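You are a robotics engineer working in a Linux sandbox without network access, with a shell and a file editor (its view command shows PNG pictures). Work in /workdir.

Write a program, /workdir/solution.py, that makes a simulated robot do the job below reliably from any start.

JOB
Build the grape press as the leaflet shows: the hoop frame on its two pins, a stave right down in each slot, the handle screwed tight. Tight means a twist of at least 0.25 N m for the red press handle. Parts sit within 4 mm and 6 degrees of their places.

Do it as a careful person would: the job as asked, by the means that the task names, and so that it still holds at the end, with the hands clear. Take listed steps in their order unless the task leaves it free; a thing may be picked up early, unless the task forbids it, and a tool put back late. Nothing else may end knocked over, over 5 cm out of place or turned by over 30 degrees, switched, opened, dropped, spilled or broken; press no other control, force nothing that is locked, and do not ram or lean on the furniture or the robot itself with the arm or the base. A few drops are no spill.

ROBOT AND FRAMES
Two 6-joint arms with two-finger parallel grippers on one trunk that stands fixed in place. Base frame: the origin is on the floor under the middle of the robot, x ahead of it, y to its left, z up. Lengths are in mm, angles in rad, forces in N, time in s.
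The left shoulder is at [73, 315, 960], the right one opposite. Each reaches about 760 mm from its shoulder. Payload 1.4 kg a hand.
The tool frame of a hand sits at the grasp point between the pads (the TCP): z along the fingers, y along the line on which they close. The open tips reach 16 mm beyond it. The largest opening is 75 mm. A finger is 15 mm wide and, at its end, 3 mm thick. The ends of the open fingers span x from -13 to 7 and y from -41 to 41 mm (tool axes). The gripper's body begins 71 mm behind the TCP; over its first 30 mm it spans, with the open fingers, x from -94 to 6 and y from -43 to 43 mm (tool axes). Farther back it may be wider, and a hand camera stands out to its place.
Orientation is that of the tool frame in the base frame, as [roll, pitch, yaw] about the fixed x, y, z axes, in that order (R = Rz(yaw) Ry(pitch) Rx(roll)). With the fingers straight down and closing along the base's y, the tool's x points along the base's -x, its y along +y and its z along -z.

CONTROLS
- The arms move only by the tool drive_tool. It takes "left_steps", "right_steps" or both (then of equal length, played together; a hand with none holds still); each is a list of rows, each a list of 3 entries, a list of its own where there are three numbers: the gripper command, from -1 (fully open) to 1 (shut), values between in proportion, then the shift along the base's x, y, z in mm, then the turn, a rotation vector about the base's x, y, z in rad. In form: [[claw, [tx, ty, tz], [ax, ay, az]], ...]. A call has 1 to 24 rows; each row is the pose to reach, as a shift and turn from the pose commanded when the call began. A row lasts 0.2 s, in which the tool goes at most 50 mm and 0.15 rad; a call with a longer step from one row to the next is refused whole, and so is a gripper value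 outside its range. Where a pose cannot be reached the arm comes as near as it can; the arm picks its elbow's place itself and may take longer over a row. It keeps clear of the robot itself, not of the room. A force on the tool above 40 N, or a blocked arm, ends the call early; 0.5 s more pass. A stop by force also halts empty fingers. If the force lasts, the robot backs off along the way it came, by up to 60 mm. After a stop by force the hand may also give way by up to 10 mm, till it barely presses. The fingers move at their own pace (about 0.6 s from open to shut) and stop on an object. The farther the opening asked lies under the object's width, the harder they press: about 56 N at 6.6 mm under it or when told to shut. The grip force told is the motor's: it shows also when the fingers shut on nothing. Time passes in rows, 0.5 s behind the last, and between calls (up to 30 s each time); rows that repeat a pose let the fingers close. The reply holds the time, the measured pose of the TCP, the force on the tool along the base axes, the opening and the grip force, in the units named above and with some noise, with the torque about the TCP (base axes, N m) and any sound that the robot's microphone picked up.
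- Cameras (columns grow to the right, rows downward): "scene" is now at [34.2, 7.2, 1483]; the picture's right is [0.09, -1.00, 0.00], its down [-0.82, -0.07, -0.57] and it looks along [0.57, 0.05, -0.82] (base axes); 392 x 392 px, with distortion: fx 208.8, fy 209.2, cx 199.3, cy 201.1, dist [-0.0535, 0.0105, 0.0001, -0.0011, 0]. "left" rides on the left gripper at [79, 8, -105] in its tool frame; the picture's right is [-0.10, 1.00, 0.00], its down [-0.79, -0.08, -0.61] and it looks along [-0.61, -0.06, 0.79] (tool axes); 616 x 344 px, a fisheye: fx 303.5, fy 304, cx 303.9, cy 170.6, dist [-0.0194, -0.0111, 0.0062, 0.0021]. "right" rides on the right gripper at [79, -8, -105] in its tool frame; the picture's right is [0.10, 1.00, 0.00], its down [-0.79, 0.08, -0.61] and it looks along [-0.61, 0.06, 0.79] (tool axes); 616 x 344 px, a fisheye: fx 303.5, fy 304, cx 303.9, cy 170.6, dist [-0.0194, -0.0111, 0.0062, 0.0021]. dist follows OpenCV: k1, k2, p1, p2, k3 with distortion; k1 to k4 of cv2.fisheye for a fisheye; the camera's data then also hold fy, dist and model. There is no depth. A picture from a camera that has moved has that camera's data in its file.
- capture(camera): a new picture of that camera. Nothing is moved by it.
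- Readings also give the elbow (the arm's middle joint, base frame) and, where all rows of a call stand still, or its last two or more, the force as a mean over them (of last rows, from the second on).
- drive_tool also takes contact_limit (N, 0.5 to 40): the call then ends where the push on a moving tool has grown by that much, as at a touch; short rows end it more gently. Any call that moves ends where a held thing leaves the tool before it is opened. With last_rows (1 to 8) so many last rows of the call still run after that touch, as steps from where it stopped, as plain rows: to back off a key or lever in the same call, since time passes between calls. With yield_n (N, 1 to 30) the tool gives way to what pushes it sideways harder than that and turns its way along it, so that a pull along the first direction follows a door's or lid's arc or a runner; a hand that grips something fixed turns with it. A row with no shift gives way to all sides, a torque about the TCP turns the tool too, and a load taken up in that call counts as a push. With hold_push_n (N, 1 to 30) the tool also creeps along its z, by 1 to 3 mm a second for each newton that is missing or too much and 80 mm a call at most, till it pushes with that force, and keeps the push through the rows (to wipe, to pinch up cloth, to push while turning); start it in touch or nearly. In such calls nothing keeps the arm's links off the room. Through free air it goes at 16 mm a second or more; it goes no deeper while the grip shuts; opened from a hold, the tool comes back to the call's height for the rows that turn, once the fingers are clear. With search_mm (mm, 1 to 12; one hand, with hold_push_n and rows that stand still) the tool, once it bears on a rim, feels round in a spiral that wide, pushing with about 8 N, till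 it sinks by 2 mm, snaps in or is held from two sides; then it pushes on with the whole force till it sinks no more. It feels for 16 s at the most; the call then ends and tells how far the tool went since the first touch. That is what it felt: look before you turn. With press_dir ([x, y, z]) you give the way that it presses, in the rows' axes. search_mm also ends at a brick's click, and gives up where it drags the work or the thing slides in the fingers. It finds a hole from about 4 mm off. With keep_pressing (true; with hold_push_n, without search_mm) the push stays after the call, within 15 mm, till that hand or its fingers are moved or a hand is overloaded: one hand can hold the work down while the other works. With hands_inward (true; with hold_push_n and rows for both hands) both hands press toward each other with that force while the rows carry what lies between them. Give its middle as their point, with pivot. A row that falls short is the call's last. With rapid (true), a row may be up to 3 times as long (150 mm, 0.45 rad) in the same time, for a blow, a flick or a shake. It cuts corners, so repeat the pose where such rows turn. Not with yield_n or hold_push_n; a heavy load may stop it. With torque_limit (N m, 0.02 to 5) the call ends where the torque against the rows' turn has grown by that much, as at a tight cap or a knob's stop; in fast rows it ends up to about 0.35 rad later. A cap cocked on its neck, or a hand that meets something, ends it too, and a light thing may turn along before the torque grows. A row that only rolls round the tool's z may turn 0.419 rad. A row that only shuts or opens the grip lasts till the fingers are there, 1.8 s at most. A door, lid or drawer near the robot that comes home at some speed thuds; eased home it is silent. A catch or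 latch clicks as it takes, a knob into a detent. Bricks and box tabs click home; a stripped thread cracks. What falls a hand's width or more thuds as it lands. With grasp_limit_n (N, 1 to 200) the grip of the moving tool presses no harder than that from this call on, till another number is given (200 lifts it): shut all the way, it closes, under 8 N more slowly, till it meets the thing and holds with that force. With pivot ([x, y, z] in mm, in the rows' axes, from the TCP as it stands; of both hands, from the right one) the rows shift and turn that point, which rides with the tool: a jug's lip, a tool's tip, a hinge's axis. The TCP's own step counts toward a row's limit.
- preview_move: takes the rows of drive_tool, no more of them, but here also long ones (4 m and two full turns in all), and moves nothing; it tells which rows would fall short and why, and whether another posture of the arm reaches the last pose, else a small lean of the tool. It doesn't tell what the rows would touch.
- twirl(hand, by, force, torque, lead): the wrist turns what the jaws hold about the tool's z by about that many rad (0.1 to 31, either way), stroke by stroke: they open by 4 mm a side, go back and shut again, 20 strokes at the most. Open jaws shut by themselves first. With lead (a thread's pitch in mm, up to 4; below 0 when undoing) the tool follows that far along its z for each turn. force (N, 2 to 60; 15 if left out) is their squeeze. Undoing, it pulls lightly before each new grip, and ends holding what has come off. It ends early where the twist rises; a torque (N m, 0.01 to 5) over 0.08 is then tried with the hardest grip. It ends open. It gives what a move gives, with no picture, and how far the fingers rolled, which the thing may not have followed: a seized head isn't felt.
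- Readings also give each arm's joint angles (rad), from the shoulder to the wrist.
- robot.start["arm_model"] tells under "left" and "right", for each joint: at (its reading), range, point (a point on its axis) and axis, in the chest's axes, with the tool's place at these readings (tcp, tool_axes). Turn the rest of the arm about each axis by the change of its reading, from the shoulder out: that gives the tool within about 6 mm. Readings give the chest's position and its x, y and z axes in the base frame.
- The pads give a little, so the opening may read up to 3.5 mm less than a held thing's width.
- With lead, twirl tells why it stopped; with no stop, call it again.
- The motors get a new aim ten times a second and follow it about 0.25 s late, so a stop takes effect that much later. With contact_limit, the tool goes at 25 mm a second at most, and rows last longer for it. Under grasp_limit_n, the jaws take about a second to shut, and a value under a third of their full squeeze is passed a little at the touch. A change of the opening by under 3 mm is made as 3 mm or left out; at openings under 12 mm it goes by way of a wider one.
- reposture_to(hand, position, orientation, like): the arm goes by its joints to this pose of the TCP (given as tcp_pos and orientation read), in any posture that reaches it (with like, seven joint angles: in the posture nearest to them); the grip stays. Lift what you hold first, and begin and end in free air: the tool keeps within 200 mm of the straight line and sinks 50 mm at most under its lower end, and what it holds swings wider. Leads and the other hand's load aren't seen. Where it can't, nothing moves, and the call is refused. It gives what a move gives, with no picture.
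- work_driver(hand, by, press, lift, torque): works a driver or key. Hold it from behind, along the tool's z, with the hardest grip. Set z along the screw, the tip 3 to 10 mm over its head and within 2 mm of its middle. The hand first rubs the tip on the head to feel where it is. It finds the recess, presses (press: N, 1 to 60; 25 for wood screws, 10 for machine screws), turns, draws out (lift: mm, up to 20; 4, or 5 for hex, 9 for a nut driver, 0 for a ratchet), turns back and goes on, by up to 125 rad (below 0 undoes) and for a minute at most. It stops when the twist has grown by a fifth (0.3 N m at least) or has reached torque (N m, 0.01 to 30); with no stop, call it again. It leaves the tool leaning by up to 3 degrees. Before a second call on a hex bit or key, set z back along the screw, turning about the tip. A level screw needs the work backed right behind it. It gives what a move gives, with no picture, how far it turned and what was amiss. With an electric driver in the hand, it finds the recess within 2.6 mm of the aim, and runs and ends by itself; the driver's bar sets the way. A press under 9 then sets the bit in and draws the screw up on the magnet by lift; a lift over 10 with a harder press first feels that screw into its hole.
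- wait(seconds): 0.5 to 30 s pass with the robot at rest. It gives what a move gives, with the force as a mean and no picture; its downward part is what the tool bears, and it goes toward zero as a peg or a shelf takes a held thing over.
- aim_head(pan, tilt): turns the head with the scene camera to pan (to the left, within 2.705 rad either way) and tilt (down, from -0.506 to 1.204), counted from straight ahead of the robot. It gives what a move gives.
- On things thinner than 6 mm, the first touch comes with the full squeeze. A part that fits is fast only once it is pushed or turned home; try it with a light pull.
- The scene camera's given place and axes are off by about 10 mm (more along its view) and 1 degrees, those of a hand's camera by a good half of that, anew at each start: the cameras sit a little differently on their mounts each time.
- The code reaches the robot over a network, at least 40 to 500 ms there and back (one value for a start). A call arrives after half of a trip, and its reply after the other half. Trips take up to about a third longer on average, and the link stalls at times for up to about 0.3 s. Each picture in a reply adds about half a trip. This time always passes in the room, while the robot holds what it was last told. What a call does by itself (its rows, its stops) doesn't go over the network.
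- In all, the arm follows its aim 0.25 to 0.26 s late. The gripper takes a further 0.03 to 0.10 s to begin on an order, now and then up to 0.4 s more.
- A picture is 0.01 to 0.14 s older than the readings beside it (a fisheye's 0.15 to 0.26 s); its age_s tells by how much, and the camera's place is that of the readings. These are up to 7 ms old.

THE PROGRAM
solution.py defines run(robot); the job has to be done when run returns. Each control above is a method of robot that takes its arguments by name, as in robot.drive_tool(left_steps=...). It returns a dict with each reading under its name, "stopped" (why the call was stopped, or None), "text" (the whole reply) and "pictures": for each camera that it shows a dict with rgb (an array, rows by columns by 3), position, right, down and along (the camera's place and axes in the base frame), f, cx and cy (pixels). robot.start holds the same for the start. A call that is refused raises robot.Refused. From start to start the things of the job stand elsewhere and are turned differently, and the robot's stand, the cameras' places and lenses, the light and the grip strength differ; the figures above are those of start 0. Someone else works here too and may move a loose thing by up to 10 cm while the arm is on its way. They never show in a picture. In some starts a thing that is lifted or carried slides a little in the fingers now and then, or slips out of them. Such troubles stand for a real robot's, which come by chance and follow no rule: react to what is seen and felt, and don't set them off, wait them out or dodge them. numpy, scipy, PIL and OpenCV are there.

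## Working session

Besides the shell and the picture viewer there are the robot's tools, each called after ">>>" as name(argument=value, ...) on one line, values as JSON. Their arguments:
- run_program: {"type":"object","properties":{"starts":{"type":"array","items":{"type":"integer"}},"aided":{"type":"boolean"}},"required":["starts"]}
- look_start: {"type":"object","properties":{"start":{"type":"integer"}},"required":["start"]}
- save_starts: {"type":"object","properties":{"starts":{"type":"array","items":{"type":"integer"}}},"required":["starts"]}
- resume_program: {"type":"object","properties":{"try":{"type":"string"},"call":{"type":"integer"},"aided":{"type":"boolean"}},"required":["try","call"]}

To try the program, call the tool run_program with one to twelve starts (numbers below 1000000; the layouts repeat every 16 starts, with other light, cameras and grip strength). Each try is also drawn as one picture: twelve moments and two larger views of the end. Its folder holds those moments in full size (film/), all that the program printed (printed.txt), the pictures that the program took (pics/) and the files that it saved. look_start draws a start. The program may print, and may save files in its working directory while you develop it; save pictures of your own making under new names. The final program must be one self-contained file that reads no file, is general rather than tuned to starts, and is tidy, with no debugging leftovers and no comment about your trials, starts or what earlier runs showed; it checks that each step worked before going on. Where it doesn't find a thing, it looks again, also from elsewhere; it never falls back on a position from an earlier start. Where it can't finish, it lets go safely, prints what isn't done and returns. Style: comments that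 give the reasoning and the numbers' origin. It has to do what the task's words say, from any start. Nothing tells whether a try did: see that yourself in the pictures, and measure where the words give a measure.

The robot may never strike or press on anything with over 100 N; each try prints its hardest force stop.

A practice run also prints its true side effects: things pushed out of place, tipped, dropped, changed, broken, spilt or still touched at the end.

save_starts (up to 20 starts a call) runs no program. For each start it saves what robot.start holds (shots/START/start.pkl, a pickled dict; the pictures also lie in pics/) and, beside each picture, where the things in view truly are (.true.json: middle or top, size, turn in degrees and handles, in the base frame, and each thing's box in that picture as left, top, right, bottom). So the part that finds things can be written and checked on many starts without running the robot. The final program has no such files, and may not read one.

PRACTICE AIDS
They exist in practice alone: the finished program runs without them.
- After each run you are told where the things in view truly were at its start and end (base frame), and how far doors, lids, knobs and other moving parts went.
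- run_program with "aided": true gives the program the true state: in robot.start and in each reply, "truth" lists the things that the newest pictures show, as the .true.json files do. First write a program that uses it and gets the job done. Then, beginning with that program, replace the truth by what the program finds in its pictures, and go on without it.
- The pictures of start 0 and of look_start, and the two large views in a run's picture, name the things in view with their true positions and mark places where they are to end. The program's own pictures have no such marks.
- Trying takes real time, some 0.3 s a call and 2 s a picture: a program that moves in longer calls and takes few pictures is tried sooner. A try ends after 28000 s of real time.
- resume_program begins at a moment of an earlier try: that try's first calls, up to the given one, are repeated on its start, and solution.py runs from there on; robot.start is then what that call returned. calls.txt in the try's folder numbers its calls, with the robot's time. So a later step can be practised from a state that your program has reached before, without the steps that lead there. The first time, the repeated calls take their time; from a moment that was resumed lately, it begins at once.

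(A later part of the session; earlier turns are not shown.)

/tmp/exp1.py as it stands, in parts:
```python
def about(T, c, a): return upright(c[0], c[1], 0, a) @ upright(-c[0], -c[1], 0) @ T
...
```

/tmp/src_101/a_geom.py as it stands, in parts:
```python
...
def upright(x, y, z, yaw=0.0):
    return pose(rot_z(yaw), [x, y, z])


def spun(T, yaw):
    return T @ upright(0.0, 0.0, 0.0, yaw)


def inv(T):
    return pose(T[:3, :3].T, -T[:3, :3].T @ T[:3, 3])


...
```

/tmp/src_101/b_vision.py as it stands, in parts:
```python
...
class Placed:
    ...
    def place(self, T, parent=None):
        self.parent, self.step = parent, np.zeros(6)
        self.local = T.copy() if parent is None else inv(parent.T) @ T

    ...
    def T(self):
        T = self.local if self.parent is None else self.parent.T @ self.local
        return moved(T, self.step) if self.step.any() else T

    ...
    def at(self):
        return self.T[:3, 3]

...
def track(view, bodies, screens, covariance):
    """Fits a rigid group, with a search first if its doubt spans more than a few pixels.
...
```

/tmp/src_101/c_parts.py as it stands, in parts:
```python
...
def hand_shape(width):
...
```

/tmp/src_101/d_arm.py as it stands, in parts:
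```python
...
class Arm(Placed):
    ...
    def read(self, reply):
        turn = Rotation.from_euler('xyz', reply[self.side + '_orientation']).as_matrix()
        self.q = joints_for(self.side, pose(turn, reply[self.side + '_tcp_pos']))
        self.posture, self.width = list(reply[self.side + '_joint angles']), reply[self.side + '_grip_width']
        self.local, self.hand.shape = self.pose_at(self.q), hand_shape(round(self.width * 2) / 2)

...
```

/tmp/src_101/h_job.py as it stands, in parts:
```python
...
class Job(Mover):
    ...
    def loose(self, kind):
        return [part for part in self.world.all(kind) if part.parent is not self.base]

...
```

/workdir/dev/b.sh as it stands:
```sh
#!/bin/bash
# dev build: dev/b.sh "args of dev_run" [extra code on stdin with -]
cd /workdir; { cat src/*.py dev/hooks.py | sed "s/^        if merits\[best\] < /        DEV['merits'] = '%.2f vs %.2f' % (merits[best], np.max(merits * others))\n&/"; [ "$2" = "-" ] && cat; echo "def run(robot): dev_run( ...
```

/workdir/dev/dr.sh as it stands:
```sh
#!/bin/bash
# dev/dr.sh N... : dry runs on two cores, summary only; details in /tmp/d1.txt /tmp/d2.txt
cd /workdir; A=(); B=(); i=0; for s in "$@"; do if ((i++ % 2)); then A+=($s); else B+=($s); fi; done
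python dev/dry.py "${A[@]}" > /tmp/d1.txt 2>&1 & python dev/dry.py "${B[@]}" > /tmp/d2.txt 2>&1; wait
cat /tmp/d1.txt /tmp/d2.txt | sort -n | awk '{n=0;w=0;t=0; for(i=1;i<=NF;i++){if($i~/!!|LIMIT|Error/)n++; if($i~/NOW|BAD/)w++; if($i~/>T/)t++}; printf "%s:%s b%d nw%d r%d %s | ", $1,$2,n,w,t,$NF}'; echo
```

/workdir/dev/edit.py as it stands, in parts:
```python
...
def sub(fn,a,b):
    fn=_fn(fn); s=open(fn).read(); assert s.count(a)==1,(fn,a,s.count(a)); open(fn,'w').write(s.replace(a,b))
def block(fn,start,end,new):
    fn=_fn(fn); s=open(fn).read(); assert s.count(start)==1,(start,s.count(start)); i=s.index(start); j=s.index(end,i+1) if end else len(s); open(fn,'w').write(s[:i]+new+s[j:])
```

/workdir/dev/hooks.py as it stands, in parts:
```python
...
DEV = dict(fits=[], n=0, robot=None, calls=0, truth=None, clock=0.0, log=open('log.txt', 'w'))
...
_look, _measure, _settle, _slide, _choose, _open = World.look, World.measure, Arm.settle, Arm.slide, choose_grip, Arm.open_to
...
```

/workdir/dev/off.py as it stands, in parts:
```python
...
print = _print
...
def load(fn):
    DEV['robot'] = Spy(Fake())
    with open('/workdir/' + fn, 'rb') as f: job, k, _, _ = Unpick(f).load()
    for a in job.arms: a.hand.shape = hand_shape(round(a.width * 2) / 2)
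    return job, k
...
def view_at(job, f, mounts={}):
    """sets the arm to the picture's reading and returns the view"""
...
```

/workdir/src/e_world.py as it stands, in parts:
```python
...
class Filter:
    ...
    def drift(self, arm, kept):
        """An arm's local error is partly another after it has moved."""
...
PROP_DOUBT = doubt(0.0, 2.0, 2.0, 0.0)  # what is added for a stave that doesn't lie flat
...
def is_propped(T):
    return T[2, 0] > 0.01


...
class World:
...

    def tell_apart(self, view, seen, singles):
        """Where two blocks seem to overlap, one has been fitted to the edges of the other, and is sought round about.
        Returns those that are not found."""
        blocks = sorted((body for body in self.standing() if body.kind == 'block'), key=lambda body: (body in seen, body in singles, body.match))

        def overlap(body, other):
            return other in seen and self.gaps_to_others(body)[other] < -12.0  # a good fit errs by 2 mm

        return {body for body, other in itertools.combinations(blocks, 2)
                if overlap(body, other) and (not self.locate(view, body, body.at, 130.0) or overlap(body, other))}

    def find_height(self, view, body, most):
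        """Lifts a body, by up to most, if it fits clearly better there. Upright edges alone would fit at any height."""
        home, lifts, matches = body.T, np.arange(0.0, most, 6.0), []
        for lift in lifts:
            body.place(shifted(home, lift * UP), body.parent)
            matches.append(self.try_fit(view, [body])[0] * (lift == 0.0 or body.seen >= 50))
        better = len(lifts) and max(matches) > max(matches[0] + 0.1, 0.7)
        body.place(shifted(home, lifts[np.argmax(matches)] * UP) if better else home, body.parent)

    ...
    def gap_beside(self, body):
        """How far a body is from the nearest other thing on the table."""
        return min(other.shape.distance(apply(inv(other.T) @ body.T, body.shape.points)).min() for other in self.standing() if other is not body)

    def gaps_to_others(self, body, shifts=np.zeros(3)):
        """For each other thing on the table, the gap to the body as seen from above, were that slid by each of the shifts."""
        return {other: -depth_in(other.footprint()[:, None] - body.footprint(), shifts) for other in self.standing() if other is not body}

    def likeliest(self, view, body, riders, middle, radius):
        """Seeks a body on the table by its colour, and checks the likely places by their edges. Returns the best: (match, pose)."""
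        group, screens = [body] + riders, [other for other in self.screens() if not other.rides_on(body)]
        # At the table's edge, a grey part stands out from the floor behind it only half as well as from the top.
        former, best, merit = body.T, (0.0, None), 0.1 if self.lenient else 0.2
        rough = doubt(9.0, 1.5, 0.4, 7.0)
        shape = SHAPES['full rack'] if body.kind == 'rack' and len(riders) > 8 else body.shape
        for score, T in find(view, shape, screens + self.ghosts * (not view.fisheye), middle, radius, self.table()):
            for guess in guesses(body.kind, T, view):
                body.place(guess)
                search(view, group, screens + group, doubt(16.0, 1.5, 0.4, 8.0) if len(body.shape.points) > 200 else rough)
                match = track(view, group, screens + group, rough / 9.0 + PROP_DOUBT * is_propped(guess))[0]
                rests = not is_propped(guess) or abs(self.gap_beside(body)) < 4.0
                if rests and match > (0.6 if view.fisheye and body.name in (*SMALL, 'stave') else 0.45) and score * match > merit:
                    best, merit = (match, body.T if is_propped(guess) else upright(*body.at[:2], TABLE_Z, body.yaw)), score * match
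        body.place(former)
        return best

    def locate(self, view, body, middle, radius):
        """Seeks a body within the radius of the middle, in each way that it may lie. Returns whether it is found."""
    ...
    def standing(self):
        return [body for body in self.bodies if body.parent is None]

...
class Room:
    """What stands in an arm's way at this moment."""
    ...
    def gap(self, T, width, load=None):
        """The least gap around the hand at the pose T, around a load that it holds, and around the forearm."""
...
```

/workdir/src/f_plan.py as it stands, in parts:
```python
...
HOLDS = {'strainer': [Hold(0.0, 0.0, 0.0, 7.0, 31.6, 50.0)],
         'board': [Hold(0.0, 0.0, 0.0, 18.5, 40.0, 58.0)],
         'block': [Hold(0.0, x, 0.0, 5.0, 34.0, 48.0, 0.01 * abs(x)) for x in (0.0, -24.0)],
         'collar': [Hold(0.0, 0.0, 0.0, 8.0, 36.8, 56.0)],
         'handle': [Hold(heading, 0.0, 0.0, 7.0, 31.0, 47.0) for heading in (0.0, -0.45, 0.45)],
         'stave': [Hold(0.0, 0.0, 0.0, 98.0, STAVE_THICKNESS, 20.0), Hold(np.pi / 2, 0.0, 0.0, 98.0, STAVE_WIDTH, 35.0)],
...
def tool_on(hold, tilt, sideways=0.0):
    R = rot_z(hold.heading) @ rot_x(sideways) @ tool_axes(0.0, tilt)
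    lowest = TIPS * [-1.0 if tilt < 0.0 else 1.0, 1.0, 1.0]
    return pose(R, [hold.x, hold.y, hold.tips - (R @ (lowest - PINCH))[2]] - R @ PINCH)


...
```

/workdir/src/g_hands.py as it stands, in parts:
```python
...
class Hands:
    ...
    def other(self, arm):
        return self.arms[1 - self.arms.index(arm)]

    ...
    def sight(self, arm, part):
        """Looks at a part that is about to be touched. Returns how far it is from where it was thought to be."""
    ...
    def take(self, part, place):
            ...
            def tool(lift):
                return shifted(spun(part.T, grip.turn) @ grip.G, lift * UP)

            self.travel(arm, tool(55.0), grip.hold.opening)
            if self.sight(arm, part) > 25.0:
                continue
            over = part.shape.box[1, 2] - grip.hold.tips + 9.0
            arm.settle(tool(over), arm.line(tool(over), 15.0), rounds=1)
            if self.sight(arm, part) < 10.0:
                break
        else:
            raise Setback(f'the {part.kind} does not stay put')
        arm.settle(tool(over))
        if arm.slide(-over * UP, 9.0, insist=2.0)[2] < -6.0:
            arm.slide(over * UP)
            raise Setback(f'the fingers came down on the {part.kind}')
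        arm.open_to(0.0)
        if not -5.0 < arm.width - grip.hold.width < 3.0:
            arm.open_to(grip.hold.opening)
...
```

```bash
cd /workdir && python - <<'E'
exec(open('/workdir/dev/edit.py').read())
block('e','    def tell_apart(self','    def find_height(self','''    def tell_apart(self, view, seen, singles):
        """Where two blocks seem to overlap, one has been fitted to the edges of the other, and is sought round about.
        Returns those that are not found."""
        doubles = set()
        for body in sorted(self.standing(), key=lambda body: (body in seen, body in singles, body.match)):
            if self.overlapped_by(body) in set(seen) - doubles and not self.locate(view, body, body.at, 130.0):
                doubles.add(body)
        return doubles

''')
sub('e','''    def likeliest(self''','''    def overlapped_by(self, block):
        """The other block into which this one seems to reach, by far more than a fit errs; or None."""
        gaps = self.gaps_to_others(block) if block.kind == 'block' else {}
        return next((other for other, gap in gaps.items() if other.kind == 'block' and gap < -12.0), None)

    def likeliest(self''')
sub('e','''                match = track(view, group, screens + group, rough / 9.0 + PROP_DOUBT * is_propped(guess))[0]
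                rests = not is_propped(guess) or abs(self.gap_beside(body)) < 4.0
''','''                if (other := self.overlapped_by(body)) is not None:  # it has caught a neighbour's edges, so may lie against its side
                    body.place(other.T @ upright(0.0, np.copysign(35.0, (inv(other.T) @ guess)[1, 3]), 0.0))
                match = track(view, group, screens + group, rough / 9.0 + PROP_DOUBT * is_propped(guess))[0]
                rests = abs(self.gap_beside(body)) < 4.0 if is_propped(guess) else self.overlapped_by(body) is None
''')
sub('g','''            if self.sight(arm, part) < 10.0:
                break
''','''            # The looks may also have shown a neighbour to be closer than was thought.
            if self.sight(arm, part) < 10.0 and Room(world, arm, ignore=[part, *self.arms]).gap(tool(0.0), grip.hold.opening) > -3.0:
                break
''')
E
grep -n "    def distance" -A6 src/b_vision.py
cat > /tmp/t2.py <<'E'
exec(open('/workdir/dev/off.py').read())
import glob
r=sys.argv[1]; first=int(sys.argv[2]); n=int(sys.argv[3])
fs=sorted(glob.glob('/workdir/runs/%s/pics/*.json'%r),key=lambda f:int(f.split('/')[-1].split('_')[0]))
fs=[f for f in fs if int(f.split('/')[-1].split('_')[0])>=first][:n]
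for f in fs:
    job,k=load('runs/%s/ck04.pkl'%r); w=job.world
    v=view_at(job,f); name=f.split('_')[-1][:-5]; arm=next((a for a in job.arms if a.side==name),None)
    if arm: w.filter.drift(arm,0.3); arm.hand.shape=hand_shape(60.); arm.width=60
    w.capture=lambda arm=None: v
    DEV['m']=[]; _,seen=_look(w,arm)
    print(f.split('/')[-1], sorted((round(b.at[0]),round(b.at[1]),round(b.match,2),b in seen) for b in job.loose('block')))
B=job.loose('block'); 
B[1].place(B[0].T@upright(0,34.,0,0))
for g in (0,4,8,12,16):
    B[1].place(B[0].T@upright(0,34.+g,0,0)); B[2].place(B[0].T@upright(0,234.+g,0,0))
    print(g,[round(Room(w,job.arms[1],ignore=[B[0],*job.arms]).gap(spun(B[0].T,np.pi)@tool_on(HOLDS['block'][0],t),48.),1) for t in (0,.4,.8)],[round(Room(w,job.arms[1],ignore=[B[0],*job.arms]).gap(B[0].T@tool_on(HOLDS['block'][0],t),48.),1) for t in (0,.4,.8)])
E
python /tmp/t2.py 103_start411 158 13 | sed 's/np.float64//g'
```

```text
258:    def distance(self, points):
259-        """How far points lie outside the solids; beside an edge, somewhat less than that."""
260-        return np.min(np.max(self.solids[:, :, :3] @ points.T + self.solids[:, :, 3:], 1), 0)
261-
262-
263-class Body(Placed):
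264-    """A shape at a pose. A fit leaves in it how many of its edge points were in sight, and the share that matched."""
158_right.json [(427, -289, (0.99), False), (493, -287, (0.72), True), (493, -287, (0.94), False)]
161_right.json [(426, -288, (0.72), True), (459, -286, (0.92), True), (493, -286, (1.0), True)]
164_right.json [(425, -290, (0.73), True), (459, -287, (0.96), True), (493, -286, (0.92), True)]
176_scene.json [(427, -289, (0.68), True), (495, -285, (0.79), False), (495, -285, (0.81), True)]
179_right.json [(423, -290, (0.97), True), (460, -290, (0.98), True), (493, -286, (0.94), True)]
181_right.json [(423, -290, (0.98), True), (460, -290, (0.98), True), (493, -286, (0.94), True)]
183_right.json [(423, -290, (0.97), True), (460, -290, (0.98), True), (493, -286, (0.95), True)]
186_right.json [(423, -290, (0.95), True), (459, -290, (0.95), True), (493, -287, (0.97), True)]
192_left.json [(426, -293, (0.66), True), (461, -293, (0.7), True), (493, -287, (0.62), True)]
194_left.json [(424, -291, (0.79), True), (493, -287, (0.87), True), (494, -287, (0.61), False)]
199_right.json [(423, -290, (0.99), True), (460, -290, (0.97), True), (493, -287, (0.97), True)]
200_scene.json [(427, -289, (0.61), True), (494, -286, (0.72), False), (495, -286, (0.82), True)]
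202_right.json [(423, -290, (0.97), True), (460, -290, (0.98), True), (493, -286, (0.93), True)]
0 [(-8.0), (-8.4), (-17.3)] [(-8.0), (-8.4), (-8.5)]
4 [(-6.2), (-6.2), (-17.3)] [(-6.2), (-6.2), (-6.2)]
8 [(-2.2), (-2.2), (-17.3)] [(-2.2), (-2.2), (-3.4)]
12 [(0.6), (0.6), (-17.3)] [(0.6), (0.6), (0.2)]
16 [(4.6), (4.5), (-17.3)] [(4.6), (4.5), (3.3)]
```

```bash
cd /workdir && dev/b.sh "resume='/workdir/runs/103_start411/ck04.pkl', last=5" - <<'E'
LEANS = LEANS[:3]
E
(timeout 900 dev/dr.sh 0 1 2 3 4 5 6 7 8 9 10 11 12 13 14 15 > /tmp/dr.out 2>&1 &)
```

```text
(no output)
```

>>> resume_program(try="103_start411", call=130)

```text
start 411: the program ran to its end; ended at 408 s after 78 calls; force stops 0; side effects: none; picture: runs/104_start411/film.png
truly, at the start (base frame, mm): grape press base middle [586.0, -104.0, 830.0], turned -98.0 degrees; steel strainer middle [670.0, -305.0, 751.0], turned -90.0 degrees; round pressing board middle [757.0, -455.0, 755.0], turned 54.0 degrees; pressing block middle [554.0, -309.0, 749.0], turned -83.0 degrees; pressing block middle [498.0, -295.0, 749.0], turned -90.0 degrees; pressing block middle [420.0, -299.0, 749.0], turned 100.0 degrees; brass thrust collar middle [622.0, -464.0, 751.0], turned -73.0 degrees; slotted hoop frame middle [655.0, 157.0, 782.0], turned -95.0 degrees; oak stave middle [461.0, 312.0, 802.0], turned -93.0 degrees; oak stave middle [458.0, 270.0, 802.0], turned -93.0 degrees; oak stave middle [456.0, 228.0, 802.0], turned -93.0 degrees; oak stave middle [454.0, 186.0, 802.0], turned -93.0 degrees; oak stave middle [452.0, 144.0, 802.0], turned -93.0 degrees; oak stave middle [450.0, 102.0, 802.0], turned -93.0 degrees; oak stave middle [512.0, 309.0, 802.0], turned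 -93.0 degrees; oak stave middle [510.0, 267.0, 802.0], turned -93.0 degrees
truly, at the end (base frame, mm): grape press base middle [482.0, -66.0, 830.0], turned -103.0 degrees; steel strainer middle [491.0, -68.0, 785.0], turned -57.0 degrees; round pressing board middle [491.0, -69.0, 811.0], turned 87.0 degrees; pressing block middle [491.0, -67.0, 835.0], turned -103.0 degrees; pressing block middle [492.0, -69.0, 853.0], turned 171.0 degrees; pressing block middle [418.0, -300.0, 749.0], turned 95.0 degrees; brass thrust collar middle [622.0, -464.0, 751.0], turned -73.0 degrees; slotted hoop frame middle [655.0, 157.0, 782.0], turned -95.0 degrees; oak stave middle [461.0, 312.0, 802.0], turned -93.0 degrees; oak stave middle [458.0, 270.0, 802.0], turned -93.0 degrees; oak stave middle [456.0, 228.0, 802.0], turned -93.0 degrees; oak stave middle [454.0, 186.0, 802.0], turned -93.0 degrees; oak stave middle [452.0, 144.0, 802.0], turned -93.0 degrees; oak stave middle [450.0, 102.0, 802.0], turned -93.0 degrees; oak stave middle [512.0, 309.0, 802.0], turned -93.0 degrees; oak stave middle [510.0, 267.0, 802.0], turned -93.0 degrees
```

```bash
cd /workdir; cat /tmp/dr.out; grep -E "=====|PRINT|touch|locate|grip block" runs/104_start411/log.txt | cut -c1-170 | head -30
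```

```text
0:12s b0 nw0 r2 crankL40 | 1:18s b0 nw0 r3 crankL40 | 2:9s b0 nw0 r1 crankL40 | 3:13s b0 nw0 r1 crankL40 | 4:8s b0 nw0 r0 crankL40 | 5:10s b0 nw0 r2 crankR40 | 6:11s b0 nw0 r1 crankL40 | 7:7s b0 nw0 r0 crankL40 | 8:11s b0 nw0 r1 crankL40 | 9:8s b0 nw0 r0 crankR40 | 10:11s b0 nw0 r1 crankL40 | 11:26s b0 nw0 r1 crankR40 | 12:13s b0 nw0 r2 crankR40 | 13:10s b0 nw0 r1 crankL40 | 14:8s b0 nw0 r0 crankL40 | 15:10s b0 nw0 r1 crankL40 | 
   0.0 c130 ===== 4 block 1
   0.0 c130 grip block right hold [ 0.  0.  0.  5. 34. 48.  0.] tilt 25 turns 180 180 0.1s
 274.4 c134   locate block True [ 493.3 -286.2] -> [ 459.  -286.3] yaw 96
 277.5 c136 touch ('right', array([ 496.8, -322.9,  775.5]), 'tilt 25', array([ 54.8, -51.2,  -0. ]))
 298.4 c147 grip block right hold [ 0.  0.  0.  5. 34. 48.  0.] tilt 25 turns 180 180 0.1s
 340.6 c171 ===== 5 block 2
 340.6 c171 touch ('right', array([ 455.1, -249.7,  775.2]), 'tilt 25', array([42.5, 26.3, -0. ]))
 363.9 c183 grip block right hold [ 0.  0.  0.  5. 34. 48.  0.] tilt 25 turns 0 0 0.1s
 405.2 c208 ===== end
```

```bash
cd /workdir && cat src/*.py > solution.py && cp solution.py /tmp/solution_105.py && rm -rf /tmp/src_105 && cp -r src /tmp/src_105 && python -c "import ast;ast.parse(open('solution.py').read())" && (python -m pyflakes solution.py 2>&1 | head -5); diff /tmp/solution_101.py solution.py | cut -c1-160; grep -nE "open\(|pickle|truth|say\(|DEV" solution.py | grep -v open_to | head
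```

```text
python3.13: No module named pyflakes
1311a1312,1314
>         doubles = self.tell_apart(view, seen, singles)
>         seen = [body for body in seen if body not in doubles]
>         self.sure -= doubles
1315a1319,1327
>     def tell_apart(self, view, seen, singles):
>         """Where two blocks seem to overlap, one has been fitted to the edges of the other, and is sought round about.
>         Returns those that are not found."""
>         doubles = set()
>         for body in sorted(self.standing(), key=lambda body: (body in seen, body in singles, body.match)):
>             if self.overlapped_by(body) in set(seen) - doubles and not self.locate(view, body, body.at, 130.0):
>                 doubles.add(body)
>         return doubles
> 
1334a1347,1355
>     def gaps_to_others(self, body, shifts=np.zeros(3)):
>         """For each other thing on the table, the gap to the body as seen from above, were that slid by each of the shifts."""
>         return {other: -depth_in(other.footprint()[:, None] - body.footprint(), shifts) for other in self.standing() if other is not body}
> 
>     def overlapped_by(self, block):
>         """The other block into which this one seems to reach, by far more than a fit errs; or None."""
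>         gaps = self.gaps_to_others(block) if block.kind == 'block' else {}
>         return next((other for other, gap in gaps.items() if other.kind == 'block' and gap < -12.0), None)
> 
1345a1367,1368
>                 if (other := self.overlapped_by(body)) is not None:  # it has caught a neighbour's edges, so may lie against its side
>                     body.place(other.T @ upright(0.0, np.copysign(35.0, (inv(other.T) @ guess)[1, 3]), 0.0))
1347c1370
<                 rests = not is_propped(guess) or abs(self.gap_beside(body)) < 4.0
---
>                 rests = abs(self.gap_beside(body)) < 4.0 if is_propped(guess) else self.overlapped_by(body) is None
1699,1705c1722,1723
<     hits = {}
<     for other in world.standing():
<         if other is not body:
<             touching = other.footprint()[:, None] - body.footprint()  # the shifts at which the two overlap
<             gaps = -depth_in(touching, np.linspace(0.0, 1.0, 9)[:, None, None] * shifts)
<             hits[other] = gaps.min(0) < min(margin, gaps[0, 0] - 0.5)
<     return hits
---
>     gaps = world.gaps_to_others(body, np.linspace(0.0, 1.0, 9)[:, None, None] * shifts)
>     return {other: along.min(0) < min(margin, along[0, 0] - 0.5) for other, along in gaps.items()}
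1825c1843,1844
<             if self.sight(arm, part) < 10.0:
---
>             # The looks may also have shown a neighbour to be closer than was thought.
>             if self.sight(arm, part) < 10.0 and Room(world, arm, ignore=[part, *self.arms]).gap(tool(0.0), grip.hold.opening) > -3.0:
2043c2062
<         """Draws a small part nearer with shut fingers. Returns whether there was a way."""
---
>         """Draws a small part nearer with shut fingers, or away from a close neighbour. Returns whether there was a way."""
2045,2049c2064,2078
<             outward = bearing(part.at - self.nearest_arm(part.at).axis)
<             shifts = np.array([-far * toward(outward + swing) for far in (75.0, 50.0, 25.0) for swing in np.arange(-1.2, 1.3, 0.3)])
<             costs = shifts @ toward(outward) / 60.0 + 2.0 * (np.linalg.norm(shifts, axis=1) < 30.0)  # the shortest is for tight spots
<             for other, hit in in_the_way(self.world, part, shifts).items():
<                 costs[hit] += 1.5 if other.kind in SMALL else np.inf  # small parts are just nudged along
---
>             world, arm = self.world, self.nearest_arm(part.at)
>             outward = bearing(part.at - arm.axis)
>             # A finger needs up to 20 mm beside a part. Beyond 540 mm from the arm, coming nearer matters more.
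>             hemmed_in = min(world.gaps_to_others(part).values()) < 20.0 and arm.distance(part.at) < 540.0
>             swings = yaws(15, 360) if hemmed_in else np.arange(-1.2, 1.3, 0.3)
>             shifts = np.array([-far * toward(outward + swing) for far in (75.0, 50.0, 25.0) for swing in swings])
>             costs = 2.0 * (np.linalg.norm(shifts, axis=1) < 30.0)  # the shortest is for tight spots
>             if hemmed_in:
>                 gaps = np.min([*world.gaps_to_others(part, shifts).values()], 0)
>                 costs += np.where(gaps > 20.0, ramp(gaps, 45.0, 20.0), np.inf) + ramp(arm.distance(part.at + shifts), 430.0, 560.0)
>             else:
>                 costs += shifts @ toward(outward) / 60.0
>             for other, moves in {part: True, **in_the_way(world, part, shifts)}.items():
>                 stays_on = depth_in(self.top, other.at + shifts) > min(20.0, depth_in(self.top, other.at))
>                 costs += np.where(moves, np.where(stays_on & (other.kind in SMALL), 1.5, np.inf), 0.0)  # small parts are just nudged along
```

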